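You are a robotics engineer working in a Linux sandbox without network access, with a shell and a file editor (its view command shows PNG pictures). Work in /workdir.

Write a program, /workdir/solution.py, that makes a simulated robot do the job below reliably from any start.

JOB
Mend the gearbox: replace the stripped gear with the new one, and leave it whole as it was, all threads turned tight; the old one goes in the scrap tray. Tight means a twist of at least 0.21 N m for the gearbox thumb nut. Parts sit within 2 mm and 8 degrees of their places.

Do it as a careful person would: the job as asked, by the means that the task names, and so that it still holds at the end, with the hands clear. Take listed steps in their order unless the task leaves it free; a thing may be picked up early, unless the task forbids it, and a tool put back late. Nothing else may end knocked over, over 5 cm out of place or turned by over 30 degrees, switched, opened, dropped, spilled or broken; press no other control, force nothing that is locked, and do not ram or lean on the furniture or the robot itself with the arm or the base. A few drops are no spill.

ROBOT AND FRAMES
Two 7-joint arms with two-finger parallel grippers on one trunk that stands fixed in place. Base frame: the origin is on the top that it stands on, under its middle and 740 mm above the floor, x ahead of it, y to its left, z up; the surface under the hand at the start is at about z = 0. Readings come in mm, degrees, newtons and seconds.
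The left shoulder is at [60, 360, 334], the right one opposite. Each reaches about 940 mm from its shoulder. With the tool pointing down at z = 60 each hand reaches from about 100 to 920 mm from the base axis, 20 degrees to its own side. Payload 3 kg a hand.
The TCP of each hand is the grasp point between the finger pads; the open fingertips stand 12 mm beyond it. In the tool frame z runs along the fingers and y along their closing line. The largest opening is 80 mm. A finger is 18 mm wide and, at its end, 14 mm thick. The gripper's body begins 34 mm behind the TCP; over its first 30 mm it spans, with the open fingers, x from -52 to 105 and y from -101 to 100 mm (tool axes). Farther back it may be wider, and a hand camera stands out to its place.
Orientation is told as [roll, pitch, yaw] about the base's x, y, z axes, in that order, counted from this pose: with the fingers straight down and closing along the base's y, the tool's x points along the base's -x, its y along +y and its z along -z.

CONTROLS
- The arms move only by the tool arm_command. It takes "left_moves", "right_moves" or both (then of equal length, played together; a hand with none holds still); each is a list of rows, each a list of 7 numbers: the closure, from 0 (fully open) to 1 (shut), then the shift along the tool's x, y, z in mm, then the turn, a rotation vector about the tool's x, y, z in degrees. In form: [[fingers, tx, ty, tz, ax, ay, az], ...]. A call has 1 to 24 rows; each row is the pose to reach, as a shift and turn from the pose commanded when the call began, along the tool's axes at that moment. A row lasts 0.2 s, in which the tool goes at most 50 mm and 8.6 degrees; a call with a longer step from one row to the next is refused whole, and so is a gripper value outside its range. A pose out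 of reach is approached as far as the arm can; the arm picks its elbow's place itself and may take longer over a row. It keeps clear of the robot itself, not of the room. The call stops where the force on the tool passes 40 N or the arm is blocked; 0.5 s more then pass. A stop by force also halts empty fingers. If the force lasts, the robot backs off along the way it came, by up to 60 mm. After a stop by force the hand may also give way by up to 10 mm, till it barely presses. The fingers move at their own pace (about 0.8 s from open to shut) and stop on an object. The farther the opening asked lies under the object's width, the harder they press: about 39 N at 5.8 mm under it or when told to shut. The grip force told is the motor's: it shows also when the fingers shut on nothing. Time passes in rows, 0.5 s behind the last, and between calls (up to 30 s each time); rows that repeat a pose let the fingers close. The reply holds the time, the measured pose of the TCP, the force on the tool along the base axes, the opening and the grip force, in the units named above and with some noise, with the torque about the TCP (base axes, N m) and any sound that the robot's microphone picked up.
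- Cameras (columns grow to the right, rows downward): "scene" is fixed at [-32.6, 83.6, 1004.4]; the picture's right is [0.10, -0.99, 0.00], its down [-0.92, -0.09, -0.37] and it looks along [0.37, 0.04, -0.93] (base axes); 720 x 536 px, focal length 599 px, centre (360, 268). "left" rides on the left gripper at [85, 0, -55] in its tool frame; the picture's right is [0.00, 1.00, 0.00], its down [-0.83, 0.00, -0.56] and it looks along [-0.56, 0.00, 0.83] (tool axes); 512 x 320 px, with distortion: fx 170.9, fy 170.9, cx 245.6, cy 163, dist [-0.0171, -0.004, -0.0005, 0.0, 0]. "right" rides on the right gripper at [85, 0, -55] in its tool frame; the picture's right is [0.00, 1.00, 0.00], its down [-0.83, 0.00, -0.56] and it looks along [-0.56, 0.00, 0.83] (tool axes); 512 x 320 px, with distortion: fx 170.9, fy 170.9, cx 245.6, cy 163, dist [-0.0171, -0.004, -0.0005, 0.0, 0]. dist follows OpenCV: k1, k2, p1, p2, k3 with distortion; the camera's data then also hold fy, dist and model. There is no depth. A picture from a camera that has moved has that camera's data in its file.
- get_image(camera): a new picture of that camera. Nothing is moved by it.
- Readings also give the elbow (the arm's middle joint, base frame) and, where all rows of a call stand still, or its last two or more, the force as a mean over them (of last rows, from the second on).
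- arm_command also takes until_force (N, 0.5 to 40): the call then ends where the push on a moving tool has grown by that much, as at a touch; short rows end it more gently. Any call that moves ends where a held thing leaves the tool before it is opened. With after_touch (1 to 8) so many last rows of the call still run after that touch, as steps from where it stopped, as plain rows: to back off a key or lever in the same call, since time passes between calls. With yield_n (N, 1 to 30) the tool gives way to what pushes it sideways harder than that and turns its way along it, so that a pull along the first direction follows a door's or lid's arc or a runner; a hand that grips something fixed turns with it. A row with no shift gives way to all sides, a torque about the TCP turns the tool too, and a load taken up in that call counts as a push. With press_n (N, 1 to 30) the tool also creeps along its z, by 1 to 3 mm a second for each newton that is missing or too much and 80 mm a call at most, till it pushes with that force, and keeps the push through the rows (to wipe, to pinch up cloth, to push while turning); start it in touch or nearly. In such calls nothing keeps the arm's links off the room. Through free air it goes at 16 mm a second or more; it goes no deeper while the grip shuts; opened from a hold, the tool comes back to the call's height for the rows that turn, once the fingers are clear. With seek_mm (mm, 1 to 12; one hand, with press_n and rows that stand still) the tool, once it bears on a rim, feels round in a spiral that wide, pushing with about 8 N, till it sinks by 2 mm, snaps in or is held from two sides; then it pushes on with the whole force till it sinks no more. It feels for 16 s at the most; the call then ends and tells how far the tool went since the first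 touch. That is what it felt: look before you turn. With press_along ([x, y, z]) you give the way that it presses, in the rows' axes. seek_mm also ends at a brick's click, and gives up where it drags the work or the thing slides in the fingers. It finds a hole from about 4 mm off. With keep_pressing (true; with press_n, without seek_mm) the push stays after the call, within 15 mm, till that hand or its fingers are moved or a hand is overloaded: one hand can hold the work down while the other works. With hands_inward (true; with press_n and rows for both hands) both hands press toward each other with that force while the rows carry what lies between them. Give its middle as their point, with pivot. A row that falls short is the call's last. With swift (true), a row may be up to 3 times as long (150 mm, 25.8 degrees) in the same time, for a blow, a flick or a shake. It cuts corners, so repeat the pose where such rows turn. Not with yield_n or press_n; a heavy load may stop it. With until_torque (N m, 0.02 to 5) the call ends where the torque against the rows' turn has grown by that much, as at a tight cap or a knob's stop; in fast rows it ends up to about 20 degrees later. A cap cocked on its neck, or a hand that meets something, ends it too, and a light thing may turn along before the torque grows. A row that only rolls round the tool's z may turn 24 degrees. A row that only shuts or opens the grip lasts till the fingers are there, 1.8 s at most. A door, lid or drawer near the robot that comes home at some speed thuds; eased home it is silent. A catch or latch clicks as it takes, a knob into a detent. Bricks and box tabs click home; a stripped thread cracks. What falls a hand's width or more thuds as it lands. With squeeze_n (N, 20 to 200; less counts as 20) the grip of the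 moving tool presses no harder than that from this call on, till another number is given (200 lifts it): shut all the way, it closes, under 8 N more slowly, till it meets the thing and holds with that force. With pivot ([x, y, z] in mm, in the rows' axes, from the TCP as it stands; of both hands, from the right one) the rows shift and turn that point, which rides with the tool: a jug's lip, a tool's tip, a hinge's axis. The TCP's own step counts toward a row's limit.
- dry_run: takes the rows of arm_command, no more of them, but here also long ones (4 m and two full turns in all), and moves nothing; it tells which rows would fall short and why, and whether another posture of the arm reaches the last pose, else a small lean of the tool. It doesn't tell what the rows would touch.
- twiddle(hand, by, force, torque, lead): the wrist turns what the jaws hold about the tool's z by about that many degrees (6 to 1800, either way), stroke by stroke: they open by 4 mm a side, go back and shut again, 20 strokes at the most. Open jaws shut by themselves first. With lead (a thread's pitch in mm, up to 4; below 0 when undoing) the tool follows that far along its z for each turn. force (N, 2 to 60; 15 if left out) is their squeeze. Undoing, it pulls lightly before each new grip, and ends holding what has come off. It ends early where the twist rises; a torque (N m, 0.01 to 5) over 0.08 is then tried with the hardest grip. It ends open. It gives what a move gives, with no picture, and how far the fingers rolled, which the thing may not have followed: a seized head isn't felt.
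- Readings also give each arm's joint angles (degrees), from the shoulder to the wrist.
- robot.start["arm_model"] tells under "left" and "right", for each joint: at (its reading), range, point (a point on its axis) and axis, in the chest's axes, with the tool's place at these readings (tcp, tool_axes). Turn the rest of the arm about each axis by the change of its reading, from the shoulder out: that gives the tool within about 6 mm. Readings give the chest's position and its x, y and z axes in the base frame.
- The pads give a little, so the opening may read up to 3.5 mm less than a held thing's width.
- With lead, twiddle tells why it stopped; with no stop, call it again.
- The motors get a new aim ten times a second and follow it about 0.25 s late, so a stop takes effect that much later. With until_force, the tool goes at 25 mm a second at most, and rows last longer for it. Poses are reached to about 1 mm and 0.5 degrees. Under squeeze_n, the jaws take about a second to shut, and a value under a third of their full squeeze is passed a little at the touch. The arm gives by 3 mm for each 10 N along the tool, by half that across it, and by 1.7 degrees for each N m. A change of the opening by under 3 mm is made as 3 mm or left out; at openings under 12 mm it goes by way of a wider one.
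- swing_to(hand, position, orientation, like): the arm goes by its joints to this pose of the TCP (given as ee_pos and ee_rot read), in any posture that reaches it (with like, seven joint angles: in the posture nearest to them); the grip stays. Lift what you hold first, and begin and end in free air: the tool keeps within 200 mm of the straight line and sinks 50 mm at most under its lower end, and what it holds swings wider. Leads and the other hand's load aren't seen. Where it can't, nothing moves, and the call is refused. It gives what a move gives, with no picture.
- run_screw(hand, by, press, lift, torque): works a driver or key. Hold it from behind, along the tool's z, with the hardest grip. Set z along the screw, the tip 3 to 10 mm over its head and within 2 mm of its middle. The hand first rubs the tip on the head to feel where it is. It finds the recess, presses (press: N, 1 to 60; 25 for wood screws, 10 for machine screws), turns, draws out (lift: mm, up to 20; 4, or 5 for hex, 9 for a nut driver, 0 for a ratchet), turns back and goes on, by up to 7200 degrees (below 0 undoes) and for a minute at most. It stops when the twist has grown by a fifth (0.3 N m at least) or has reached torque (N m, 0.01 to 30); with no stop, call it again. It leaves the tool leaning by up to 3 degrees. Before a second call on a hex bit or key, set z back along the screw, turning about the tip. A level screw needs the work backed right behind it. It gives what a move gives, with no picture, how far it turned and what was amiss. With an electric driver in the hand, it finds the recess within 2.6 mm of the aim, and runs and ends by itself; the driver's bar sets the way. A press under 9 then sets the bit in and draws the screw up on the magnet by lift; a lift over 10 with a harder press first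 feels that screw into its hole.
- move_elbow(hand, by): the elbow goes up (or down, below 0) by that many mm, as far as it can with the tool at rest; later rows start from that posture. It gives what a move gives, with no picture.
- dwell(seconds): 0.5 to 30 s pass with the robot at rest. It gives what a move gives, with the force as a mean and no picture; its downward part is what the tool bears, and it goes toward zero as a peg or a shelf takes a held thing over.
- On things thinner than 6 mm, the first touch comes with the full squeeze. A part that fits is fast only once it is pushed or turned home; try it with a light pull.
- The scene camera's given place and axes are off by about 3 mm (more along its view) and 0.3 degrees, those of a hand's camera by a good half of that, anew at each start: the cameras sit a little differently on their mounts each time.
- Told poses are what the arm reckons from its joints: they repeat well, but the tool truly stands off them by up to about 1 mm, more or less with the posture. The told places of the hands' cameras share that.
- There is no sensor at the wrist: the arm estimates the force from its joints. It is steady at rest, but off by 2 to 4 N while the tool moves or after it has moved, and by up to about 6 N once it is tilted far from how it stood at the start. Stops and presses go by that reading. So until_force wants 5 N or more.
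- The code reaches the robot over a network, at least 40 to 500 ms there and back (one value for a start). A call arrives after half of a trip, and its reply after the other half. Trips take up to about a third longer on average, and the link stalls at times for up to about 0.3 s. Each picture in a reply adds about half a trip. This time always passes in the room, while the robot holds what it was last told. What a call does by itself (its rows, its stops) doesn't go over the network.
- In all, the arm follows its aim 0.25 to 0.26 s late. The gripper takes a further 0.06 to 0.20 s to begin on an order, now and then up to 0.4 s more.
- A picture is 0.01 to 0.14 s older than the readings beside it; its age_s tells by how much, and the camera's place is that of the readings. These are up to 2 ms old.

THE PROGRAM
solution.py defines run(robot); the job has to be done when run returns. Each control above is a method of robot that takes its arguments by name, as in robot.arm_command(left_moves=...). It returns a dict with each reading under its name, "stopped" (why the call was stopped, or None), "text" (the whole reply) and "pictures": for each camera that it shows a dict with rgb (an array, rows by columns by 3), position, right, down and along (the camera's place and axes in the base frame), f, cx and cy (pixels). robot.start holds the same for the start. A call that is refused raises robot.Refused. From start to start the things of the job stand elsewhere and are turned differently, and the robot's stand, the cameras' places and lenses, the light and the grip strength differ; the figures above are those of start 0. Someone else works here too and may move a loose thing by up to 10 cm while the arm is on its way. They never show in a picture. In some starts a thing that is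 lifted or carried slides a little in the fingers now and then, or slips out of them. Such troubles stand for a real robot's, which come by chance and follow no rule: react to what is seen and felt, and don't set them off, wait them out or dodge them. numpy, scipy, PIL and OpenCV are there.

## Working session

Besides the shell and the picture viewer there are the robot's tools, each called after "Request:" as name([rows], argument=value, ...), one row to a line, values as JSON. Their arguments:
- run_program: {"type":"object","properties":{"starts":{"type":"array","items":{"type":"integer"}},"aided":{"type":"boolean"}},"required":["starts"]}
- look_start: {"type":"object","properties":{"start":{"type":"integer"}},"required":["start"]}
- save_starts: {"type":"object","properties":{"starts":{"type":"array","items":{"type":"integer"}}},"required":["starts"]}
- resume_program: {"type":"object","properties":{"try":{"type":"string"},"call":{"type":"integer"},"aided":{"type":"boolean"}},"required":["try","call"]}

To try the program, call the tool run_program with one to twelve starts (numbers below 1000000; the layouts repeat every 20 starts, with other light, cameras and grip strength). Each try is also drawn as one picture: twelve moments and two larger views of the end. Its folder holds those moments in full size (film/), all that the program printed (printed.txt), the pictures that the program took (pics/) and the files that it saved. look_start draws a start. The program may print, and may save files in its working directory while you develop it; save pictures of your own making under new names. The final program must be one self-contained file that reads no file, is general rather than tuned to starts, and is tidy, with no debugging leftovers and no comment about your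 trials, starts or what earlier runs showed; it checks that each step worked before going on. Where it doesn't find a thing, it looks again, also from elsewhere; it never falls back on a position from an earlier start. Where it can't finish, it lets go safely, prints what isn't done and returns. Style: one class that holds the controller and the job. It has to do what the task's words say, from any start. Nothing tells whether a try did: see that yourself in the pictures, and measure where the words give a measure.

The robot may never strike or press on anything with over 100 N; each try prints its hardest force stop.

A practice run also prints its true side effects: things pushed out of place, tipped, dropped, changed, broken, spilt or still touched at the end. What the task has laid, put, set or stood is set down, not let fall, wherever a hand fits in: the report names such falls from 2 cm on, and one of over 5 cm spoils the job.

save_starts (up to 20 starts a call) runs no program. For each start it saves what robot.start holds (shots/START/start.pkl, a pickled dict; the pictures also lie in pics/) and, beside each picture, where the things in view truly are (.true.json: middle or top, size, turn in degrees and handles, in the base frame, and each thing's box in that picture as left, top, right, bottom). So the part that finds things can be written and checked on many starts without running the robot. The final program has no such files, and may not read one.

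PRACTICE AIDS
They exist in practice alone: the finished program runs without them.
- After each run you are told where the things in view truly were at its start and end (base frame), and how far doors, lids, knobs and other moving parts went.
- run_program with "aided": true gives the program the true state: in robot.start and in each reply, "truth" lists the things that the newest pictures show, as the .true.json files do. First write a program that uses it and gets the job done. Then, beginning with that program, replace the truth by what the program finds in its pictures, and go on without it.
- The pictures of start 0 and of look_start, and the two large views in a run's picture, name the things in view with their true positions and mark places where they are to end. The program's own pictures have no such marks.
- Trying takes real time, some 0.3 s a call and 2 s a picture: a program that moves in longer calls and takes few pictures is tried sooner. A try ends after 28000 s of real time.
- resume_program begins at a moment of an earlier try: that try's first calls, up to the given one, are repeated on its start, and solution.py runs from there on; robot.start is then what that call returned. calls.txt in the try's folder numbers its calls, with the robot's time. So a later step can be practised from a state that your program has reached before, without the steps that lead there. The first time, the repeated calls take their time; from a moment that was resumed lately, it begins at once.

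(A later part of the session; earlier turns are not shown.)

Request:
run_program(starts=[0,1,9,13])

```text
start 0: the program ran to its end; ended at 433 s after 227 calls; force stops 0; side effects: none; picture: runs/013_start0/film.png
truly, at the start (base frame, mm): gearbox body middle [255.0, 50.0, 42.0], turned -90.0 degrees; camera platform middle [255.0, 10.0, 57.0], turned -90.0 degrees; new gear middle [250.0, -165.0, 15.0], turned -90.0 degrees; bridge bar middle [255.0, 62.0, 66.0], turned -90.0 degrees; gearbox thumb nut middle [255.0, 62.0, 77.0], turned -90.0 degrees; stripped gear middle [257.0, 62.0, 51.0], turned -90.0 degrees; pan scrap top [299.0, 325.0, 4.0], turned -88.0 degrees; gearbox leaflet middle [566.0, 43.0, 133.0], turned -90.0 degrees; spares tray middle [285.0, -190.0, 6.0], turned -90.0 degrees; scrap tray middle [299.0, 325.0, 15.0], turned -88.0 degrees
truly, at the end (base frame, mm): gearbox body middle [256.0, 51.0, 42.0], turned -94.0 degrees; camera platform middle [253.0, 11.0, 57.0], turned -93.0 degrees; new gear middle [257.0, 63.0, 51.0], turned -80.0 degrees; bridge bar middle [257.0, 62.0, 66.0], turned -94.0 degrees; gearbox thumb nut middle [257.0, 63.0, 77.0], turned 146.0 degrees; stripped gear middle [301.0, 321.0, 15.0], turned -120.0 degrees; pan scrap top [299.0, 325.0, 4.0], turned -88.0 degrees
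The gearbox is mended.
t 432.9 calls 227 cpu 10

start 1: the program ran to its end; ended at 338 s after 177 calls; force stops 0; side effects: none; picture: runs/013_start1/film.png
truly, at the start (base frame, mm): gearbox body middle [312.0, 3.0, 42.0], turned -88.0 degrees; camera platform middle [314.0, -37.0, 57.0], turned -88.0 degrees; new gear middle [314.0, -212.0, 15.0], turned -88.0 degrees; bridge bar middle [312.0, 15.0, 66.0], turned -88.0 degrees; gearbox thumb nut middle [312.0, 15.0, 77.0], turned -88.0 degrees; stripped gear middle [313.0, 15.0, 51.0], turned -88.0 degrees; pan scrap top [386.0, 247.0, 4.0], turned -91.0 degrees; gearbox leaflet middle [580.0, 55.0, 133.0], turned -91.0 degrees; scrap tray middle [386.0, 247.0, 15.0], turned -91.0 degrees
truly, at the end (base frame, mm): gearbox body middle [312.0, 3.0, 42.0], turned -88.0 degrees; camera platform middle [313.0, -37.0, 57.0], turned -88.0 degrees; new gear middle [312.0, 16.0, 51.0], turned -74.0 degrees; bridge bar middle [245.0, 251.0, 4.0], turned 0.0 degrees; gearbox thumb nut middle [187.0, 155.0, 7.0], turned 119.0 degrees; stripped gear middle [385.0, 242.0, 15.0], turned 149.0 degrees; pan scrap top [386.0, 247.0, 4.0], turned -91.0 degrees; scrap tray middle [386.0, 247.0, 15.0], turned -91.0 degrees
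   at call 64
Trying again: the thumb nut has not got to the end of its thread.
   at call 175
Trying again: the hand did not get where it was sent.
   at call 176
Trying again: the hand did not get where it was sent.
   at call 177
ABORT the hand did not get where it was sent
t 337.5 calls 177 cpu 11

start 9: the program ran to its end; ended at 467 s after 251 calls; force stops 0; side effects: none; picture: runs/013_start9/film.png
truly, at the start (base frame, mm): gearbox body middle [192.0, 80.0, 42.0], turned -113.0 degrees; camera platform middle [176.0, 43.0, 57.0], turned -113.0 degrees; new gear middle [250.0, -165.0, 15.0], turned -90.0 degrees; bridge bar middle [196.0, 91.0, 66.0], turned -113.0 degrees; gearbox thumb nut middle [196.0, 91.0, 77.0], turned -113.0 degrees; stripped gear middle [198.0, 91.0, 51.0], turned -113.0 degrees; pan scrap top [335.0, 312.0, 4.0], turned -90.0 degrees; gearbox leaflet middle [566.0, 53.0, 133.0], turned -89.0 degrees; scrap tray middle [335.0, 312.0, 15.0], turned -90.0 degrees
truly, at the end (base frame, mm): gearbox body middle [191.0, 80.0, 42.0], turned -116.0 degrees; camera platform middle [174.0, 44.0, 57.0], turned -115.0 degrees; new gear middle [196.0, 90.0, 51.0], turned -27.0 degrees; bridge bar middle [197.0, 91.0, 66.0], turned -116.0 degrees; gearbox thumb nut middle [197.0, 91.0, 77.0], turned -82.0 degrees; stripped gear middle [338.0, 307.0, 15.0], turned -135.0 degrees; pan scrap top [335.0, 312.0, 4.0], turned -90.0 degrees
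The gearbox is mended.
t 466.6 calls 251 cpu 10

start 13: the program ran to its end; ended at 439 s after 241 calls; force stops 1, the hardest at 40 N; side effects: none; picture: runs/013_start13/film.png
truly, at the start (base frame, mm): gearbox body middle [284.0, -69.0, 42.0], turned -137.0 degrees; camera platform middle [255.0, -96.0, 57.0], turned -137.0 degrees; new gear middle [343.0, -334.0, 15.0], turned -85.0 degrees; bridge bar middle [292.0, -60.0, 66.0], turned -137.0 degrees; gearbox thumb nut middle [292.0, -60.0, 77.0], turned -137.0 degrees; stripped gear middle [294.0, -61.0, 51.0], turned -137.0 degrees; pan scrap top [391.0, 138.0, 4.0], turned -64.0 degrees; gearbox leaflet middle [620.0, -110.0, 133.0], turned -89.0 degrees; spares tray middle [380.0, -356.0, 6.0], turned -85.0 degrees; scrap tray middle [391.0, 138.0, 15.0], turned -64.0 degrees
truly, at the end (base frame, mm): gearbox body middle [283.0, -67.0, 42.0], turned -139.0 degrees; camera platform middle [254.0, -94.0, 57.0], turned -138.0 degrees; new gear middle [292.0, -59.0, 51.0], turned -109.0 degrees; bridge bar middle [292.0, -59.0, 66.0], turned -139.0 degrees; gearbox thumb nut middle [292.0, -59.0, 77.0], turned 179.0 degrees; stripped gear middle [393.0, 133.0, 15.0], turned -173.0 degrees; pan scrap top [391.0, 138.0, 4.0], turned -64.0 degrees
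   at call 133
Trying again: the bridge bar is no longer where it was.
   at call 206
Trying again: the thumb nut does not turn.
The gearbox is mended.
t 438.9 calls 241 cpu 10
```

```bash
cd /workdir/runs; ls 013_start0; cat 013_start0/log.txt | grep -v "from" | cut -c1-170 | head -150
```

```text
calls.txt
film
film.png
log.txt
pics
printed.txt
solution.py
> find_things
> use
   #1 t2 l n8  [429.7 340.2 619.8] [0.1, -0.1, 0.2] F [-0.2, 0.1, -0.2] Tz 0.0 w 80.0 g 0.0 
> survey new gear
   #2 t4 r n8  [349.2 -50.3 329.9] [0.0, 19.6, 0.3] F [-0.8, -1.5, -0.2] Tz -0.1 w 80.0 g 0.1 
   #3 look right w 80.0 tcp [349.2, -50.3, 329.9]
> bring thumb nut gearbox
> locate thumb nut
> use
> calibrate
   #4 t12 r n22  [223.6  79.7 295.7] [0.4, -0.4, 152.2] F [0.2, -1.2, 1.0] Tz 0.07 w 80.0 g 0.0 
   #5 t14 r n5  [222.2  79.5 121.3] [0.4, -0.4, 152.2] F [-1.1, -2.4, 1.3] Tz 0.08 w 80.0 g 0.1 
   #6 look right w 80.0 tcp [222.2, 79.5, 121.3]
   #7 t17 r n12  [261.2  96.1 120. ] [-0.1, -0.3, 77.3] F [0.6, -0.2, 0.9] Tz 0.02 w 80.0 g 0.0 
   #8 look right w 80.0 tcp [261.2, 96.1, 120.0]
   #9 t20 r n10  [288.2  63.5 119.8] [-0.1, 0.1, 2.2] F [0.4, -0.6, 0.9] Tz 0.01 w 80.0 g 0.1 
   #10 look right w 80.0 tcp [288.2, 63.5, 119.8]
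   #11 t23 r n10  [261.4  87.  119.6] [-0.3, 0.2, 77.5] F [0.4, 0.2, 0.2] Tz -0.06 w 80.0 g 0.0 
   #12 look right w 80.0 tcp [261.4, 87.0, 119.6]
   = [255.4  62.1  70.5] yaw 89.6 tilt 0.0
> pick thumb nut
> reach_for thumb nut
   #13 t24 r n1  [261.   86.8 119.6] [-0.2, 0.2, 77.2] F [0.5, -0.1, 0.1] Tz 0.01 w 35.9 g 0.2 
   #14 t27 r n12  [254.9  61.9 110.2] [0.5, -0.1, -0.3] F [0.1, -2.1, 1.5] Tz 0.1 w 35.9 g 0.1 
   #15 look right w 35.9 tcp [254.9, 61.9, 110.2]
   #16 t28 r n1  [254.8  61.9 110.3] [-0.1, 0.4, -0.3] F [0.4, -2.2, 1.3] Tz 0.2 w 35.9 g 0.0 
   #17 t29 r n1  [255.4  61.6 110.7] [0.0, -0.1, -0.3] F [0.6, -2.1, 1.2] Tz 0.07 w 35.9 g 0.0 
   #18 t30 r n1  [255.1  61.5 109.2] [0.0, -0.1, -0.3] F [0.7, -1.8, 1.2] Tz 0.17 w 35.9 g 0.1 
   #19 t30 r n1  [255.2  61.6 110.4] [0.0, -0.1, 0.2] F [0.6, -1.8, 1.0] Tz 0.17 w 35.9 g 0.2 
   #20 t33 r n11 {'until_force': 8} [254.5  61.7  84.6] [0.0, -0.1, 0.2] F [-0.4, -2.4, 1.0] Tz 0.07 w 35.9 g 0.2 
> run_nut
   #21 t34 r n3  [254.7  61.7  85.8] [0.0, -0.1, -12.8] F [0.2, -1.6, 0.1] Tz 0.0 w 35.9 g 0.1 
   #22 t37 r n9  [255.5  62.2  86.2] [0.0, 0.1, 167.3] F [-1.1, -2.5, 2.8] Tz -0.02 w 26.5 g 39.0 
   #23 t40 r n10  [255.2  61.9  84.5] [0.1, -0.1, -13.2] F [-0.8, -1.9, 2.1] Tz 0.07 w 36.6 g 0.1 
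   #24 t42 r n9  [254.9  62.2  85.3] [0.0, -0.1, 167.4] F [0.8, 2.3, -0.1] Tz 0.01 w 26.7 g 38.9 
   #25 t45 r n10  [255.5  61.4  85.5] [-0.1, -0.1, -13.3] F [-0.7, -1.1, 0.6] Tz -0.05 w 36.6 g 0.2 
   #26 t48 r n9  [254.7  62.2  86.2] [0.0, -0.1, 167.1] F [-0.3, 1.0, 1.4] Tz -0.02 w 26.5 g 39.6 
   #27 t51 r n10  [254.7  61.4  86.4] [-0.2, -0.1, -13.1] F [0.2, -0.7, 1.2] Tz 0.03 w 36.6 g 0.0 
   #28 t53 r n9  [255.3  62.3  87. ] [-0.1, 0.1, 167.1] F [0.7, -0.5, 2.4] Tz -0.07 w 26.5 g 38.7 
   #29 t56 r n10  [254.9  61.6  86.5] [-0.1, 0.0, -13.2] F [0.3, 0.2, 0.8] Tz 0.0 w 36.6 g 0.2 
   #30 t59 r n9  [255.2  62.2  87.3] [-0.2, 0.2, 167.3] F [-1.4, 3.0, 0.5] Tz -0.02 w 26.7 g 39.0 
   #31 t62 r n10  [255.2  61.7  87.7] [-0.1, -0.1, -13.1] F [0.9, -2.5, -1.1] Tz 0.02 w 36.6 g 0.1 
   #32 t64 r n9  [254.9  62.4  88.4] [-0.1, 0.1, 166.9] F [-1.3, 3.3, 1.8] Tz -0.02 w 26.5 g 39.1 
   #33 t67 r n10  [255.2  61.5  87.6] [0.0, 0.1, -12.8] F [-0.4, 0.3, -0.3] Tz 0.06 w 36.6 g 0.0 
   #34 t70 r n9  [254.7  62.6  88.2] [-0.1, 0.0, 167.2] F [0.3, 3.3, 0.7] Tz 0.08 w 26.7 g 38.8 
   #35 t73 r n10  [255.4  61.4  89.3] [0.0, 0.0, -12.6] F [-0.3, 0.2, -1.3] Tz 0.01 w 36.6 g 0.1 
   #36 t75 r n9  [254.8  62.6  89.9] [0.0, 0.0, 167.3] F [-0.8, 0.7, 2.5] Tz 0.0 w 26.5 g 39.3 
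   #37 t78 r n10  [255.1  61.6  89.1] [0.0, 0.1, -12.9] F [0.0, -0.9, -0.6] Tz -0.04 w 36.6 g 0.0 
   #38 t81 r n9  [254.9  62.7  89.9] [0.0, 0.0, 167.4] F [0.2, 1.3, 3.1] Tz -0.16 w 26.5 g 38.6 
   #39 t84 r n10  [255.1  61.5  90. ] [-0.2, 0.0, -13.2] F [-0.6, -0.2, -0.2] Tz -0.02 w 36.6 g 0.0 
   #40 t86 r n9  [254.6  62.8  90.9] [0.0, 0.2, 167.4] F [-1.9, 1.5, 3.6] Tz -0.06 w 26.5 g 38.7 
   #41 t89 r n10  [255.3  61.6  90.5] [-0.2, -0.1, -13.0] F [0.4, -0.2, -0.7] Tz -0.08 w 36.6 g 0.1 
   #42 t92 r n9  [254.4  63.   91.2] [-0.1, 0.2, 167.1] F [-1.0, 2.0, 1.9] Tz -0.06 w 26.5 g 38.8 
   #43 t94 r n10  [255.4  61.1  91.4] [0.0, 0.2, -12.8] F [1.3, -1.8, -0.3] Tz -0.1 w 36.6 g 0.0 
   #44 t97 r n9  [254.8  62.7  91.8] [-0.1, 0.1, 167.4] F [-0.6, 0.6, 3.4] Tz -0.02 w 26.5 g 38.9 
   #45 t100 r n10  [255.6  61.3  91.9] [0.0, -0.1, -13.1] F [-0.1, -0.8, 0.2] Tz 0.04 w 36.6 g 0.1 
   #46 t103 r n9  [254.4  62.9  92.3] [0.0, 0.1, 167.1] F [-3.5, 1.4, 1.9] Tz 0.05 w 26.5 g 38.8 
   #47 t106 r n10  [255.1  61.6  91.9] [0.0, 0.2, -12.8] F [0.6, -1.0, 2.3] Tz 0.03 w 36.6 g 0.1 
   #48 t109 r n9  [254.7  62.7  92.5] [0.1, 0.1, 167.3] F [-0.9, 2.6, -0.1] Tz -0.08 w 26.5 g 38.9 
   #49 t111 r n6  [254.9  62.   91.9] [0.0, 0.1, 76.9] F [-0.8, -1.0, 0.9] Tz 0.1 w 36.6 g 0.1 
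   #50 look right w 36.6 tcp [254.9, 62.0, 91.9]
   #51 t112 r n1  [255.   62.   91.9] [0.0, 0.1, 77.1] F [-0.8, -1.0, 0.9] Tz 0.09 w 26.5 g 39.0 
> lift
   #52 t113 r n4 {'until_force': 12} [255.   61.6 103.2] [0.0, 0.1, 77.1] F [-0.5, -0.9, 0.3] Tz -0.09 w 26.5 g 39.1 
   grasp [-1.2  0.  14.1] [0. 0. 0.]
> park
> set_down
   #53 t116 r n8  [194.4 233.7 119.3] [-0.1, 0.1, 105.4] F [-0.4, -1.0, -0.4] Tz -0.03 w 26.5 g 38.7 
   #54 t120 r n19 {'until_force': 10} [194.8 234.   28.1] [-0.2, 0.0, 105.3] F [0.7, 0.0, 0.1] Tz 0.16 w 26.5 g 38.9 
   #55 t123 r n14 {'until_force': 7} [194.7 234.3  13.9] [-0.1, 0.0, 105.3] F [0.7, -0.4, 0.9] Tz 0.13 w 26.5 g 39.2 stopped in row 13 (right hand): the force on the tool
> release
   #56 t124 r n1  [194.7 234.3  13.8] [-0.1, 0.0, 105.3] F [0.5, -0.1, 0.6] Tz 0.12 w 36.6 g 0.0 
> bring thumb nut gearbox
> locate thumb nut
> use
   #57 t126 r n5  [186.3 258.8 119.9] [0.1, 0.2, 109.1] F [0.5, -0.6, 0.0] Tz 0.04 w 36.6 g 0.0 
   #58 look right w 36.6 tcp [186.3, 258.8, 119.9]
   = [195.  234.6   0.9] yaw 0.0 tilt 0.9
> bring bridge bar gearbox
> locate bridge bar
> use
   #59 t128 r n6  [261.2  86.8 120. ] [0.3, -0.2, 77.3] F [0.0, 0.0, 0.6] Tz 0.01 w 36.6 g 0.0 
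   #60 look right w 36.6 tcp [261.2, 86.8, 120.0]
   = [255.2  62.7  63. ] yaw 89.9 tilt 0.0
> pick bridge bar
> reach_for bridge bar
   #61 t130 r n1  [260.8  87.8 119.9] [0.2, 0.0, 77.4] F [0.0, 0.2, 0.8] Tz -0.06 w 30.6 g 0.1 
   #62 t132 r n12  [255.1  62.5 100.2] [0.0, 0.0, -0.3] F [-1.0, -1.3, -0.1] Tz 0.12 w 30.6 g 0.0 
   #63 look right w 30.6 tcp [255.1, 62.5, 100.2]
   #64 t136 r n11 {'until_force': 8} [255.4  62.6  75.6] [0.1, 0.0, -0.3] F [-0.4, -0.3, 0.1] Tz 0.08 w 30.6 g 0.0 
   #65 t137 r n1  [255.6  62.7  74.8] [0.1, 0.0, -0.2] F [-0.6, -0.1, 0.2] Tz 0.16 w 25.1 g 38.9 
> lift
   #66 t139 r n9 {'until_force': 12} [255.3  62.4 101.2] [0.1, 0.0, -0.3] F [0.3, -1.3, -1.4] Tz -0.19 w 25.1 g 38.9 
   grasp [ 0.6  0.  11.8] [0. 0. 0.]
> park
> set_down
   #67 t143 r n16  [ 415.9 -400.2  120.4] [0.0, -0.1, 0.0] F [-0.2, 0.9, 0.0] Tz 0.03 w 25.1 g 39.6 
   #68 t147 r n19 {'until_force': 10} [ 416.1 -399.7   26.4] [0.1, -0.1, 0.0] F [-0.5, -0.4, 0.4] Tz 0.19 w 25.1 g 39.1 
   #69 t150 r n14 {'until_force': 7} [ 415.7 -399.2   12.5] [0.0, -0.1, 0.0] F [-0.3, -0.2, 1.7] Tz 0.05 w 25.1 g 39.0 stopped in row 12 (right hand): the force on the to
> release
   #70 t152 r n1  [ 415.6 -400.2   12.7] [0.0, -0.1, 0.0] F [-0.3, -0.7, 1.6] Tz 0.06 w 30.1 g 0.2 
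> bring bridge bar gearbox
> locate bridge bar
> use
   #71 t153 r n5  [ 439.6 -396.   119.5] [-0.1, -0.1, 5.8] F [-0.1, -0.3, -0.5] Tz -0.13 w 30.1 g 0.1 
   #72 look right w 30.1 tcp [439.6, -396.0, 119.5]
   = [ 415.  -399.4    0.8] yaw 89.9 tilt 0.4
> bring stripped gear scrap tray
> locate stripped gear
> use
   #73 t157 r n14  [261.   87.5 121.2] [0.0, 0.3, 77.1] F [-0.2, -0.7, 0.1] Tz -0.05 w 30.1 g 0.0 
   #74 look right w 30.1 tcp [261.0, 87.5, 121.2]
   = [254.7  62.4  40.3] yaw 89.9 tilt 0.0
> pick stripped gear
> reach_for stripped gear
   #75 t158 r n1  [261.5  87.3 121.2] [0.1, -0.1, 77.1] F [0.0, -0.9, -0.2] Tz -0.03 w 30.1 g 0.0 
   #76 t161 r n8  [254.3  62.2  89.2] [0.0, -0.1, 119.9] F [0.3, -1.4, 0.3] Tz -0.06 w 30.1 g 0.1 
   #77 look right w 30.1 tcp [254.3, 62.2, 89.2]
   #78 t162 r n1  [255.1  62.9  89.2] [0.0, -0.1, 119.9] F [0.8, -1.4, 0.2] Tz -0.11 w 30.1 g 0.1 
   #79 t162 r n1  [255.   62.9  89.2] [0.0, -0.1, 119.9] F [0.8, -1.3, 0.2] Tz -0.11 w 30.1 g 0.2 
   #80 t163 r n1  [255.1  64.4  89. ] [0.2, 0.3, 119.9] F [0.3, -1.3, 0.6] Tz 0.06 w 30.1 g 0.1 
   #81 t164 r n1  [255.1  63.   90. ] [-0.5, 0.1, 119.9] F [0.9, -1.5, 0.3] Tz -0.11 w 30.1 g 0.0 
   #82 t167 r n11 {'until_force': 8} [254.8  63.   64.7] [-0.5, 0.1, 119.9] F [-0.5, -1.6, 0.2] Tz 0.16 w 30.1 g 0.1 
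   #83 t168 r n1  [254.8  63.   64.6] [-0.5, 0.1, 119.9] F [-0.5, -1.6, 0.3] Tz 0.15 w 23.0 g 38.9 
> lift
   #84 t172 r n17 {'until_force': 12} [254.7  62.7 113.5] [-0.4, 0.1, 119.9] F [0.6, -0.4, -1.6] Tz -0.11 w 23.0 g 39.3 
   grasp [-0.2  0.  24.3] [0. 0. 0.]
> scrap
   #85 t174 r n10  [299.8 340.  120.2] [0.0, 0.0, 82.8] F [-0.9, -1.4, 0.5] Tz 0.0 w 23.0 g 38.8 
   #86 look right w 23.0 tcp [299.8, 340.0, 120.2]
> set_down
   #87 t176 r n3  [301.  322.  119.7] [0.0, 0.0, 89.7] F [0.3, -1.1, -1.3] Tz -0.12 w 23.0 g 39.4 
   #88 t180 r n16 {'until_force': 10} [300.3 322.5  41.3] [0.0, 0.0, 89.7] F [1.2, -1.2, -0.3] Tz 0.16 w 23.0 g 38.4 
   #89 t183 r n14 {'until_force': 7} [300.8 323.   28.7] [0.0, 0.1, 90.1] F [0.2, -0.2, 0.4] Tz 0.06 w 23.0 g 39.1 stopped in row 13 (right hand): the force on the tool c
> release
   #90 t184 r n1  [300.4 322.3  28.4] [0.0, 0.1, 90.1] F [0.1, -0.6, 0.8] Tz 0.0 w 31.1 g 0.1 
> bring stripped gear scrap tray
> locate stripped gear
> use
   #91 t185 r n5  [304.5 347.9 120.5] [0.3, 0.2, 82.5] F [0.1, -0.4, 0.7] Tz 0.08 w 31.1 g 0.1 
   #92 look right w 31.1 tcp [304.5, 347.9, 120.5]
   = [300.5 321.9   2.9] yaw -0.0 tilt 0.4
> bring new gear gearbox
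> locate new gear
> use
   #93 t191 r n22  [ 396.7 -169.7  545.2] [0.1, -0.1, 26.8] F [0.1, -1.2, 1.1] Tz 0.03 w 31.1 g 0.1 
   #94 t193 r n5  [ 428.3 -341.4  616.7] [0.5, 0.1, -0.1] F [-0.2, -0.3, -0.7] Tz -0.02 w 31.1 g 0.1 
> calibrate
   #95 t197 l n19  [289.5  67.6 120.2] [0.1, 0.1, 6.2] F [1.2, 0.2, -1.7] Tz -0.02 w 80.0 g 0.0 
   #96 look left w 80.0 tcp [289.5, 67.6, 120.2]
```

View /workdir/runs/013_start0/film.png

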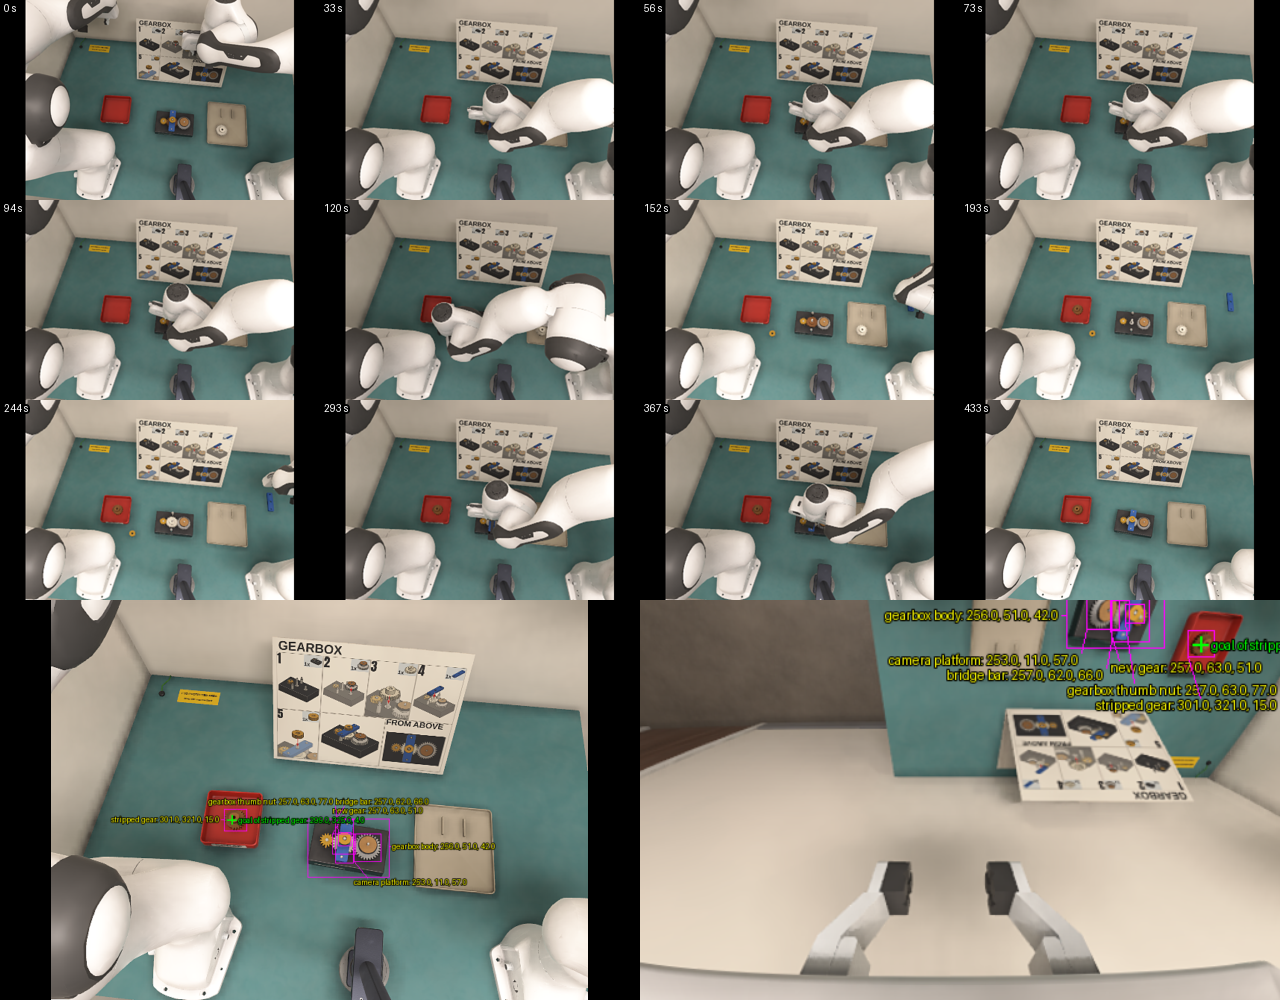

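```bash
cd /workdir/runs; cat > /workdir/dev/lg.py <<'E'
import sys,re
# lg.py run from to [f]: log lines between calls
d,a,b=sys.argv[1],int(sys.argv[2]),int(sys.argv[3]); fits=len(sys.argv)>4
n=0
for l in open(f'/workdir/runs/{d}/log.txt'):
    m=re.match(r'\s+#(\d+)',l)
    if m: n=int(m.group(1))
    if a<=n<=b and (fits or not l.startswith('      fit')) and not l.startswith('> use'):
        l=re.sub(r'\s+',' ',l).replace(', ',',').replace('[ ','[').replace("until_force",'uf').replace("the force on the tool",'force').replace(' (right hand)','').replace(' (left hand)','')
        if fits and sys.argv[4]=='s': l=l.split('| from')[0]
        print(l[:230])
E
python ../dev/lg.py 013_start0 104 172 s;  python ../dev/lg.py 013_start0 194 230 s | cut -c1-140
```

```text
 #104 t209 l n4 [249.9 -165.3 53.6] [-0.1,0.1,-74.9] F [-1.4,1.2,0.3] Tz -0.05 w 37.7 g 0.0 
 #105 look left w 37.7 tcp [249.9,-165.3,53.6] 
 fit new gear 2 q 0.90 [250.8 -164.6 5.3] yaw 0.4 tilt 1.1 
 #106 t210 l n1 [250.7 -163.9 53.8] [0.4,-0.1,-74.4] F [-2.0,0.5,0.1] Tz -0.13 w 37.7 g 0.0 
 #107 t211 l n1 [251.2 -165.2 54.1] [-0.1,0.0,-74.9] F [-1.8,1.3,-0.1] Tz -0.1 w 37.7 g 0.1 
 #108 t212 l n1 [251. -165.1 53.9] [-0.1,0.0,-74.4] F [-1.3,1.4,0.5] Tz -0.11 w 37.7 g 0.0 
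 #109 t212 l n1 [250.9 -163.9 54.8] [-0.1,0.0,-74.4] F [-1.0,1.6,0.0] Tz -0.14 w 37.7 g 0.0 
 #110 t215 l n11 {'uf': 8} [250.9 -163.7 29.2] [-0.1,0.0,-74.4] F [-1.3,1.7,0.6] Tz 0.04 w 37.7 g 0.0 
 #111 t216 l n1 [250.8 -163.8 29.3] [-0.1,0.0,-74.4] F [-1.2,1.7,0.8] Tz 0.01 w 22.5 g 39.3 
> lift 
 #112 t218 l n5 {'uf': 12} [250.4 -164.2 44.2] [-0.1,0.0,-74.4] F [-1.0,0.4,-1.2] Tz -0.03 w 22.5 g 38.6 
 grasp [-0.7 0. 24. ] [0. 0. 0.] 
> fit_on 
 #113 t220 l n9 [255.9 64.8 120.8] [0.1,-0.1,-60.4] F [-0.5,-1.7,-3.3] Tz 0.03 w 22.5 g 39.0 
 #114 look left w 22.5 tcp [255.9,64.8,120.8] 
 fit gearbox 1 q 0.95 [255. 63. 0.4] yaw 90.0 tilt 0.0 
> measure_grasp 
 fit new gear 1 q 0.76 [256.3 64.3 96.4] yaw 29.0 tilt 0.5 
 fit new gear 1 q 0.74 [256.7 63.4 95.7] yaw 28.9 tilt 0.3 
 fit new gear 1 q 0.36 [256.1 64.7 88.5] yaw 29.5 tilt 1.3 
 fit new gear 1 q 0.78 [255.2 66.1 97.5] yaw 29.1 tilt 2.0 
 fit new gear 1 q 0.39 [254.4 67.7 92.9] yaw 29.8 tilt 0.8 
 fit new gear 1 q 0.37 [254.8 67. 88.8] yaw 29.2 tilt 2.2 
 fit new gear 1 q 0.74 [257.3 62.5 95.3] yaw 28.9 tilt 0.9 
 fit new gear 1 q 0.72 [257.9 61.4 94.5] yaw 28.8 tilt 1.7 
 fit new gear 1 q 0.27 [258.1 61.2 88.2] yaw 31.1 tilt 0.6 
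 fit new gear 1 q 0.54 [253.8 68.8 97.7] yaw 29.3 tilt 7.0 
 fit new gear 1 q 0.37 [254.1 68.2 94.6] yaw 29.2 tilt 12.4 
 fit new gear 1 q 0.33 [254.4 67.9 89.5] yaw 30.3 tilt 13.7 
 fit new gear 1 q 0.41 [252.3 71.5 98.9] yaw 29.4 tilt 10.0 
 fit new gear 1 q 0.31 [252.3 71.4 92.4] yaw 29.7 tilt 14.5 
 fit new gear 1 q 0.29 [252.2 71.5 90.8] yaw 29.5 tilt 9.7 
 fit new gear 1 q 0.18 [255.8 65.1 97.2] yaw 33.6 tilt 11.9 
 fit new gear 1 q 0.58 [255.2 66.2 95.8] yaw 29.0 tilt 6.2 
 fit new gear 1 q 0.34 [256.4 64.2 90.6] yaw 29.0 tilt 13.2 
 fit new gear 1 q 0.52 [259. 59.5 94.9] yaw 28.8 tilt 7.8 
 fit new gear 1 q 0.25 [258.6 60.2 94.7] yaw 30.3 tilt 13.0 
 fit new gear 1 q 0.38 [258.5 60.6 89.1] yaw 28.9 tilt 13.4 
 fit new gear 1 q 0.57 [257.7 61.9 95.6] yaw 28.9 tilt 4.4 
 fit new gear 1 q 0.29 [256.6 63.8 97.1] yaw 30.5 tilt 14.9 
 fit new gear 1 q 0.38 [257.5 62.4 90. ] yaw 28.9 tilt 11.1 
 fit new gear 1 q 0.33 [260.4 57.2 99. ] yaw 29.0 tilt 15.6 
 fit new gear 1 q 0.52 [260.9 56.1 92.7] yaw 28.6 tilt 9.7 
 fit new gear 1 q 0.55 [261.3 55.4 91.5] yaw 27.5 tilt 9.0 
 grasp [-0.7 0. 24. ] [0. 0. 0.] 
> meshing_turn 
 = -0.37621253462192566 
 #115 t222 l n1 [254. 62.9 111.8] [0.1,0.0,-60.5] F [-0.9,-0.3,-1.9] Tz -0.02 w 22.5 g 38.4 
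 #116 t222 l n1 [254.9 63.1 112.8] [0.1,0.0,-60.5] F [-1.7,-0.3,-1.8] Tz -0.03 w 22.5 g 39.2 
 #117 t223 l n1 [255. 64. 112.8] [0.1,0.0,-60.0] F [-1.1,-1.0,-2.4] Tz -0.12 w 22.5 g 39.2 
 #118 t224 l n1 [254.4 64. 111.3] [-0.4,-0.1,-60.3] F [-1.3,-0.8,-2.4] Tz -0.13 w 22.5 g 39.0 
 #119 t229 l n22 {'uf': 7} [254.7 64.1 79.4] [-0.4,-0.1,-60.3] F [-0.3,0.0,0.1] Tz 0.16 w 22.5 g 39.0 
 #120 t232 l n13 {'uf': 7} [254.5 63.6 65.4] [-0.4,-0.1,-60.4] F [-0.4,1.5,-0.5] Tz 0.02 w 22.5 g 39.2 stopped in row 12: force changed by as much as was asked; the commanded pose now lies on the row's line,as far along as the too
> release 
 #121 t233 l n1 [254.5 63.6 65.3] [-0.4,-0.1,-60.4] F [-0.5,1.5,-0.3] Tz 0.03 w 30.6 g 0.1 
> bring new gear gearbox 
> locate new gear 
 #122 t234 l n5 [263.6 39.7 119.8] [0.2,0.0,-69.0] F [0.6,0.7,-0.1] Tz 0.03 w 30.6 g 0.1 
 #123 look left w 30.6 tcp [263.6,39.7,119.8] 
 fit gearbox 1 q 0.96 [255.3 62.7 0.4] yaw 89.8 tilt 0.0 
 fit new gear 1 q 0.83 [255.3 62.7 40.8] yaw 89.1 tilt 0.3 
 fit new gear 1 q 0.84 [255.3 62.8 41.1] yaw 89.1 tilt 0.4 
 fit new gear 1 q 0.24 [255.3 62.7 53.6] yaw 89.2 tilt 0.2 
 fit new gear 1 q 0.25 [255.3 62.8 54.2] yaw 89.3 tilt 0.3 
 fit new gear 1 q 0.20 [255.3 62.7 65.2] yaw 88.7 tilt 0.1 
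 fit new gear 1 q 0.18 [255.3 62.7 71.1] yaw 96.9 tilt 0.2 
 fit new gear 1 q 0.12 [255.3 62.7 75. ] yaw 89.5 tilt 0.2 
 fit new gear 1 q 0.11 [255.3 62.7 82.7] yaw 90.3 tilt 0.0 
 = [255.3 62.7 40.8] yaw 89.1 tilt 0.0 
> bring bridge bar gearbox 
> locate bridge bar 
 #124 t240 l n19 [430.3 340.8 619.9] [-0.1,0.1,0.4] F [-0.4,-0.2,-0.2] Tz -0.12 w 30.6 g 0.1 
 #125 t244 r n15 [439.3 -397.9 120.5] [-0.2,0.0,5.6] F [0.2,-0.9,-0.6] Tz 0.16 w 31.1 g 0.0 
 #126 look right w 31.1 tcp [439.3,-397.9,120.5] 
 fit bridge bar 1 q 1.00 [415. -399.1 0.9] yaw 89.9 tilt 0.7 
 fit bridge bar 1 q 0.37 [391.1 -399.1 1.7] yaw 89.8 tilt 0.2 
 fit bridge bar 1 q 0.40 [439.7 -399.2 1.4] yaw 89.8 tilt 0.2 
 = [415. -399.1 0.9] yaw 89.9 tilt 0.7 
> pick bridge bar 
> reach_for bridge bar 
 #127 t245 r n1 [439.3 -397.9 120.4] [-0.2,0.1,5.5] F [0.2,-0.8,-0.6] Tz 0.16 w 40.0 g 0.1 
 #128 t247 r n5 [415.5 -399.5 38.1] [0.4,0.6,0.0] F [0.5,-0.7,0.0] Tz 0.09 w 40.0 g 0.0 
 #129 look right w 40.0 tcp [415.5,-399.5,38.1] 
 fit bridge bar 2 q 1.00 [414.9 -399.5 0.5] yaw 90.0 tilt 0.5 
 #130 t248 r n1 [414.7 -398.9 36.4] [-0.2,0.2,0.1] F [0.5,-0.7,0.1] Tz 0.1 w 40.0 g 0.0 
 #131 t249 r n1 [415. -399.8 38.3] [-0.1,0.1,0.0] F [0.3,-0.5,-0.4] Tz -0.03 w 40.0 g 0.1 
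 #132 t250 r n1 [414.5 -399. 37.2] [-0.1,-0.3,0.0] F [0.1,-0.4,0.1] Tz -0.01 w 40.0 g 0.1 
 #133 t250 r n1 [416.1 -399.6 37.8] [-0.1,0.2,0.0] F [0.8,-0.6,-0.2] Tz 0.04 w 40.0 g 0.0 
 #134 t253 r n11 {'uf': 8} [415.7 -399.4 12.6] [-0.2,0.1,0.0] F [-0.6,-0.7,0.7] Tz 0.08 w 40.0 g 0.0 
 #135 t254 r n1 [415.7 -399.2 12.7] [0.2,0.1,0.0] F [-0.1,-0.9,0.8] Tz 0.1 w 25.1 g 38.6 
> lift 
 #136 t256 r n6 {'uf': 12} [415.4 -399.2 27.3] [0.2,0.2,0.0] F [0.6,-2.2,-0.2] Tz -0.08 w 25.1 g 38.9 
 grasp [0.8 0. 12.2] [0. 0. 0.] 
> fit_on 
 #137 t261 r n20 [254.9 62.2 108.1] [0.0,-0.3,0.3] F [-1.2,-1.3,0.9] Tz 0.13 w 25.1 g 39.3 
 #138 look right w 25.1 tcp [254.9,62.2,108.1] 
 fit gearbox 1 q 0.93 [254.8 62.4 0.4] yaw 89.8 tilt 0.0 
> measure_grasp 
 fit bridge bar 1 q 0.91 [254.3 62.2 96. ] yaw 90.3 tilt 0.2 
 grasp [0.8 0. 12.2] [0. 0. 0.] 
 #139 t262 r n1 [256.1 62.2 100.9] [-0.1,0.2,-0.2] F [-0.8,-0.9,0.2] Tz 0.13 w 25.1 g 38.9 
 #140 t262 r n1 [256. 62.1 100.5] [-0.1,0.2,-0.2] F [-0.7,-1.0,0.1] Tz 0.14 w 25.1 g 39.0 
 #141 t263 r n1 [254.8 63.2 100.3] [0.0,-0.3,-0.3] F [-0.6,-1.3,-0.2] Tz 0.09 w 25.1 g 38.5 
 #142 t264 r n1 [255.9 62. 101. ] [0.0,0.2,-0.2] F [0.3,-1.5,-0.2] Tz -0.03 w 25.1 g 39.0 
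 #143 t269 r n21 {'uf': 7} [255.9 62.6 75.2] [0.0,0.2,-0.2] F [-0.4,-0.7,1.2] Tz 0.13 w 25.1 g 39.0 stopped in row 21: force changed by as much as was asked; the commanded pose now lies on the row's line,as far along as the tool g
> release 
 #144 t270 r n1 [255.9 62.2 75. ] [0.0,0.2,-0.2] F [-0.2,-1.1,0.4] Tz 0.16 w 30.1 g 0.1 
> bring bridge bar gearbox 
> locate bridge bar 
 #145 t273 r n13 [260.3 87. 120. ] [-0.3,0.0,77.2] F [-0.2,-2.2,1.7] Tz 0.1 w 30.1 g 0.0 
 #146 look right w 30.1 tcp [260.3,87.0,120.0] 
 fit gearbox 1 q 0.99 [255.1 63. 0.4] yaw 89.6 tilt 0.0 
 fit bridge bar 1 q 0.87 [255.1 62.9 62.9] yaw 89.8 tilt 0.2 
 = [255.1 63. 62.9] yaw 89.8 tilt 0.0 
> bring thumb nut gearbox 
> locate thumb nut 
 #147 t276 r n6 [186.8 258. 121.1] [0.3,0.0,109.2] F [0.2,-1.2,0.2] Tz 0.0 w 30.1 g 0.1 
 #148 look right w 30.1 tcp [186.8,258.0,121.1] 
 fit thumb nut 1 q 1.00 [194.9 234.9 0.7] yaw 0.0 tilt 0.9 
 = [194.9 234.9 0.7] yaw 0.0 tilt 0.9 
> pick thumb nut 
> reach_for thumb nut 
 #149 t277 r n1 [187. 258. 121.1] [0.3,-0.2,109.1] F [0.1,-1.3,0.2] Tz 0.06 w 42.1 g 0.0 
 #150 t279 r n6 [194.5 235.9 40.4] [-0.4,1.0,120.1] F [-0.3,-0.7,-0.2] Tz 0.15 w 42.1 g 0.0 
 #151 look right w 42.1 tcp [194.5,235.9,40.4] 
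 fit thumb nut 2 q 0.96 [195.1 234.7 1.3] yaw 0.0 tilt 1.5 
 #152 t280 r n1 [195.8 234.3 41.2] [0.0,-0.1,120.1] F [-0.5,-1.1,-1.1] Tz 0.04 w 42.1 g 0.1 
 #153 t281 r n1 [194.4 234.3 39.6] [0.1,0.0,120.1] F [-0.3,-1.1,-0.6] Tz 0.06 w 42.1 g 0.0 
 #154 t281 r n1 [195.5 235.3 40.7] [0.1,0.0,119.6] F [-0.6,-1.3,-0.8] Tz -0.12 w 42.1 g 0.1 
 #155 t282 r n1 [195.3 234.4 41.1] [0.1,0.0,120.1] F [-1.2,-0.4,-1.0] Tz -0.05 w 42.1 g 0.0 
 #156 t285 r n11 {'uf': 8} [195.5 235.1 16.4] [0.1,0.0,120.1] F [-0.9,-1.3,0.4] Tz 0.08 w 42.1 g 0.1 
 #157 t286 r n1 [195.5 235.1 16.3] [0.1,-0.1,120.1] F [-0.8,-1.0,0.4] Tz 0.05 w 27.1 g 39.0 
> lift 
 #158 t288 r n6 {'uf': 12} [194.8 234.4 31.5] [0.1,-0.1,120.1] F [-0.4,-1.6,-0.7] Tz -0.12 w 27.1 g 39.7 
 grasp [0.2 0. 15. ] [0. 0. 0.] 
> fit_on 
 #159 t293 r n22 [254.8 63.3 111.3] [-0.2,0.0,-0.4] F [-0.9,-1.4,1.2] Tz 0.04 w 27.1 g 39.0 
 #160 look right w 27.1 tcp [254.8,63.3,111.3] 
 fit gearbox 1 q 0.94 [254.7 62.4 0.4] yaw 89.9 tilt 0.0 
> measure_grasp 
 fit thumb nut 1 q 0.96 [255.1 63.3 95.8] yaw 89.7 tilt 0.4 
 grasp [0.2 0. 15. ] [0. 0. 0.] 
 #161 t294 r n1 [255.8 62.4 104. ] [0.3,0.0,0.1] F [-0.4,-1.3,0.5] Tz 0.15 w 27.1 g 39.2 
 #162 t295 r n1 [254.6 62.3 103.9] [-0.2,0.0,-0.3] F [0.1,-1.4,-0.3] Tz 0.11 w 27.1 g 39.1 
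 #163 t296 r n1 [254.7 62.2 102.3] [-0.2,0.0,0.2] F [-0.3,-1.0,0.2] Tz 0.12 w 27.1 g 39.1 
 #164 t297 r n1 [255.3 62.3 103.7] [0.3,0.0,-0.4] F [-0.5,-1.0,-0.1] Tz 0.03 w 27.1 g 39.0 
 #165 t299 r n10 {'uf': 7} [254.6 62.8 94.3] [0.2,0.0,-0.3] F [-0.6,-2.0,1.7] Tz 0.17 w 27.1 g 38.5 stopped in row 8: force changed by as much as was asked; the commanded pose now lies on the row's line,as far along as the tool go
 #166 t301 r n10 {'press_n': 4} [254.6 62.9 94.2] [0.2,0.1,-12.5] F [-3.2,-0.9,2.5] Tz 0.18 w 27.1 g 39.4 
> release 
 #167 t303 r n1 [254.6 63. 94.2] [0.2,0.0,-12.6] F [0.2,-2.4,0.0] Tz 0.15 w 36.1 g 0.1 
> run_nut 
 #168 t306 r n10 [255.9 62.8 91.2] [-0.4,0.3,167.3] F [0.5,-1.7,0.2] Tz 0.06 w 36.1 g 0.1 
 #169 t310 r n9 {'press_n': 4} [254.5 63.1 90.3] [0.2,-0.4,-13.2] F [-3.2,0.1,2.8] Tz 0.05 w 27.6 g 18.7 
 #170 t313 r n10 [255. 62.8 91.2] [-0.3,0.2,167.8] F [0.3,-1.7,-0.7] Tz -0.11 w 35.6 g 0.1 
 #171 t316 r n9 {'press_n': 4} [255.4 62.9 90.5] [0.1,-0.3,-12.5] F [-1.3,-1.3,2.5] Tz 0.04 w 27.6 g 18.5 
 #172 t319 r n10 [255.3 62.6 91.5] [-0.2,0.0,167.7] F [0.3,-1.7,-0.1] Tz -0.12 w 36.6 g 0.1 
 #194 t386 r n10 [255.6 63.1 85.6] [-0.4,0.2,167.4] F [0.5,0.0,-0.4] Tz 0.07 w 35.9 g 0.0 
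 #195 t389 r n9 [255.8 63.4 86. ] [0.4,-0.3,-13.1] F [-0.5,2.6,-0.3] Tz -0.18 w 26.9 g 17.7 
 #196 t392 r n10 [255.7 63. 84.8] [-0.4,0.3,167.6] F [-1.6,0.0,1.0] Tz -0.02 w 35.9 g 0.0 
 #197 t395 r n9 [255.7 63.5 84.7] [0.4,-0.3,-12.7] F [-0.9,1.3,1.4] Tz -0.09 w 27.1 g 19.3 
 #198 t398 r n10 [255.7 63. 84.9] [-0.4,0.3,167.5] F [-0.2,-1.8,-1.0] Tz -0.02 w 36.1 g 0.0 
 #199 t400 r n9 [255.7 63.3 85. ] [0.1,0.0,-12.9] F [0.5,0.9,-0.5] Tz -0.06 w 27.1 g 18.1 
 #200 t402 r n6 [255.9 63. 83.4] [0.0,-0.2,77.7] F [0.6,-1.9,0.9] Tz 0.05 w 36.1 g 0.0 
 #201 look right w 36.1 tcp [255.9,63.0,83.4] 
 fit gearbox 1 q 0.80 [257.9 63. 0.4] yaw 85.3 tilt 0.0 
 fit thumb nut 1 q 0.90 [257.7 63.1 70.5] yaw 85.3 tilt 0.5 
> bring thumb nut gearbox 
> locate thumb nut 
 #202 t404 r n3 [263.2 87.5 120.3] [-0.2,-0.1,76.7] F [-0.7,-1.5,-0.8] Tz -0.01 w 36.1 g 0.1 
 #203 look right w 36.1 tcp [263.2,87.5,120.3] 
 fit gearbox 1 q 0.99 [257.5 62.6 0.4] yaw 85.4 tilt 0.0 
 fit thumb nut 1 q 0.84 [257.4 62.7 70.7] yaw 85.4 tilt 0.4 
 fit thumb nut 1 q 0.81 [257.4 62.6 71. ] yaw 85.4 tilt 0.3 
 fit thumb nut 1 q 0.17 [257.5 62.6 81.8] yaw 85.4 tilt 0.0 
 = [257.5 62.6 70.7] yaw 85.4 tilt 0.0 
> tighten 
> locate thumb nut 
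 #204 t405 r n3 [263.3 86.6 120.6] [-0.2,-0.1,76.7] F [-1.1,-1.6,-0.6] Tz -0.02 w 36.1 g 0.0 
 #205 look right w 36.1 tcp [263.3,86.6,120.6] 
 fit gearbox 1 q 0.99 [257.6 62.6 0.4] yaw 85.4 tilt 0.0 
 fit thumb nut 1 q 0.86 [257.5 62.7 70.7] yaw 85.4 tilt 0.6 
 = [257.6 62.6 70.7] yaw 85.4 tilt 0.0 
> reach_for thumb nut 
 #206 t406 r n1 [263.3 86.6 120.6] [-0.2,-0.1,76.7] F [-1.1,-1.7,-0.7] Tz -0.02 w 36.1 g 0.0 
 #207 t409 r n13 [257.4 62. 109.6] [0.1,0.2,-4.3] F [-0.9,-0.9,0.8] Tz 0.04 w 36.1 g 0.0 
 #208 look right w 36.1 tcp [257.4,62.0,109.6] 
 fit gearbox 1 q 0.96 [257.5 62.2 0.4] yaw 85.7 tilt 0.0 
 #209 t410 r n1 [257.4 62.1 110.6] [0.1,0.2,-4.3] F [-0.7,-0.4,0.6] Tz -0.01 w 36.1 g 0.0 
 #210 t411 r n1 [257.2 62.6 110.4] [-0.4,0.1,-4.3] F [-0.5,-0.8,0.6] Tz -0.04 w 36.1 g 0.1 
 #211 t412 r n1 [258.2 62.8 110.3] [0.2,-0.3,-4.3] F [-0.3,-0.5,0.8] Tz 0.09 w 36.1 g 0.1 
 #212 t413 r n1 [257.2 61.8 109.7] [0.1,0.2,-4.8] F [-0.4,-0.4,1.2] Tz -0.01 w 36.1 g 0.2 
 #213 t416 r n11 {'uf': 8} [257.1 61.8 84.7] [0.1,0.2,-4.8] F [0.7,-0.7,0.7] Tz 0.07 w 36.1 g 0.0 
 #214 t418 r n8 [256.8 62.2 84. ] [0.2,0.2,122.2] F [-0.5,-0.7,1.4] Tz 0.08 w 36.1 g 0.2 
 #215 t418 r n1 [256.7 62.7 85.3] [0.2,0.1,119.3] F [-0.5,-1.5,0.7] Tz -0.06 w 36.1 g 0.0 
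 #216 t419 r n1 [257.1 61.7 84.9] [0.2,0.1,116.3] F [-0.8,-2.4,0.4] Tz 0.01 w 36.1 g 0.0 
 #217 t420 r n1 [256.9 61.7 84.7] [0.2,0.1,113.1] F [-0.9,-1.8,0.5] Tz -0.04 w 36.1 g 0.1 
 #218 t421 r n1 [256.9 61.8 84.7] [0.2,0.1,110.4] F [-0.7,-0.9,0.2] Tz 0.06 w 36.1 g 0.1 
 #219 t422 r n1 [257.1 61.6 84.5] [0.2,0.1,107.0] F [-1.1,-1.2,0.9] Tz -0.16 w 36.1 g 0.0 
 #220 t422 r n1 [257.1 61.6 84.4] [0.2,0.1,104.0] F [-1.0,-0.8,0.4] Tz 0.0 w 36.1 g 0.1 
 #221 t423 r n1 [257.5 61.8 84.5] [0.2,0.1,103.9] F [-0.1,-1.2,2.5] Tz -0.01 w 26.5 g 38.7 
 #222 t424 r n1 [257.4 62. 84.6] [0.2,0.1,101.8] F [0.1,-0.8,0.1] Tz 0.35 w 26.5 g 39.3 
 #223 t425 r n1 [257.3 62.1 84.7] [0.1,0.1,98.9] F [-1.2,-0.4,0.4] Tz 0.34 w 26.5 g 38.8 
 #224 t426 r n1 [257.3 61.9 84.8] [0.0,0.1,95.8] F [-1.4,-1.3,0.4] Tz 0.57 w 26.7 g 38.8 
 #225 t426 r n1 [257.2 62.1 84.8] [0.0,0.0,93.0] F [-0.3,0.9,0.5] Tz 0.38 w 26.9 g 38.9 
 #226 t428 r n1 [257.2 62.1 84.8] [0.0,0.0,92.2] F [-1.5,-0.7,0.4] Tz 0.0 w 35.9 g 0.0 
 = True 
 #227 t433 r n22 [430.5 -340.5 620.4] [0.1,-0.2,-0.1] F [-0.5,-0.3,-0.3] Tz 0.0 w 35.9 g 0.0 
```

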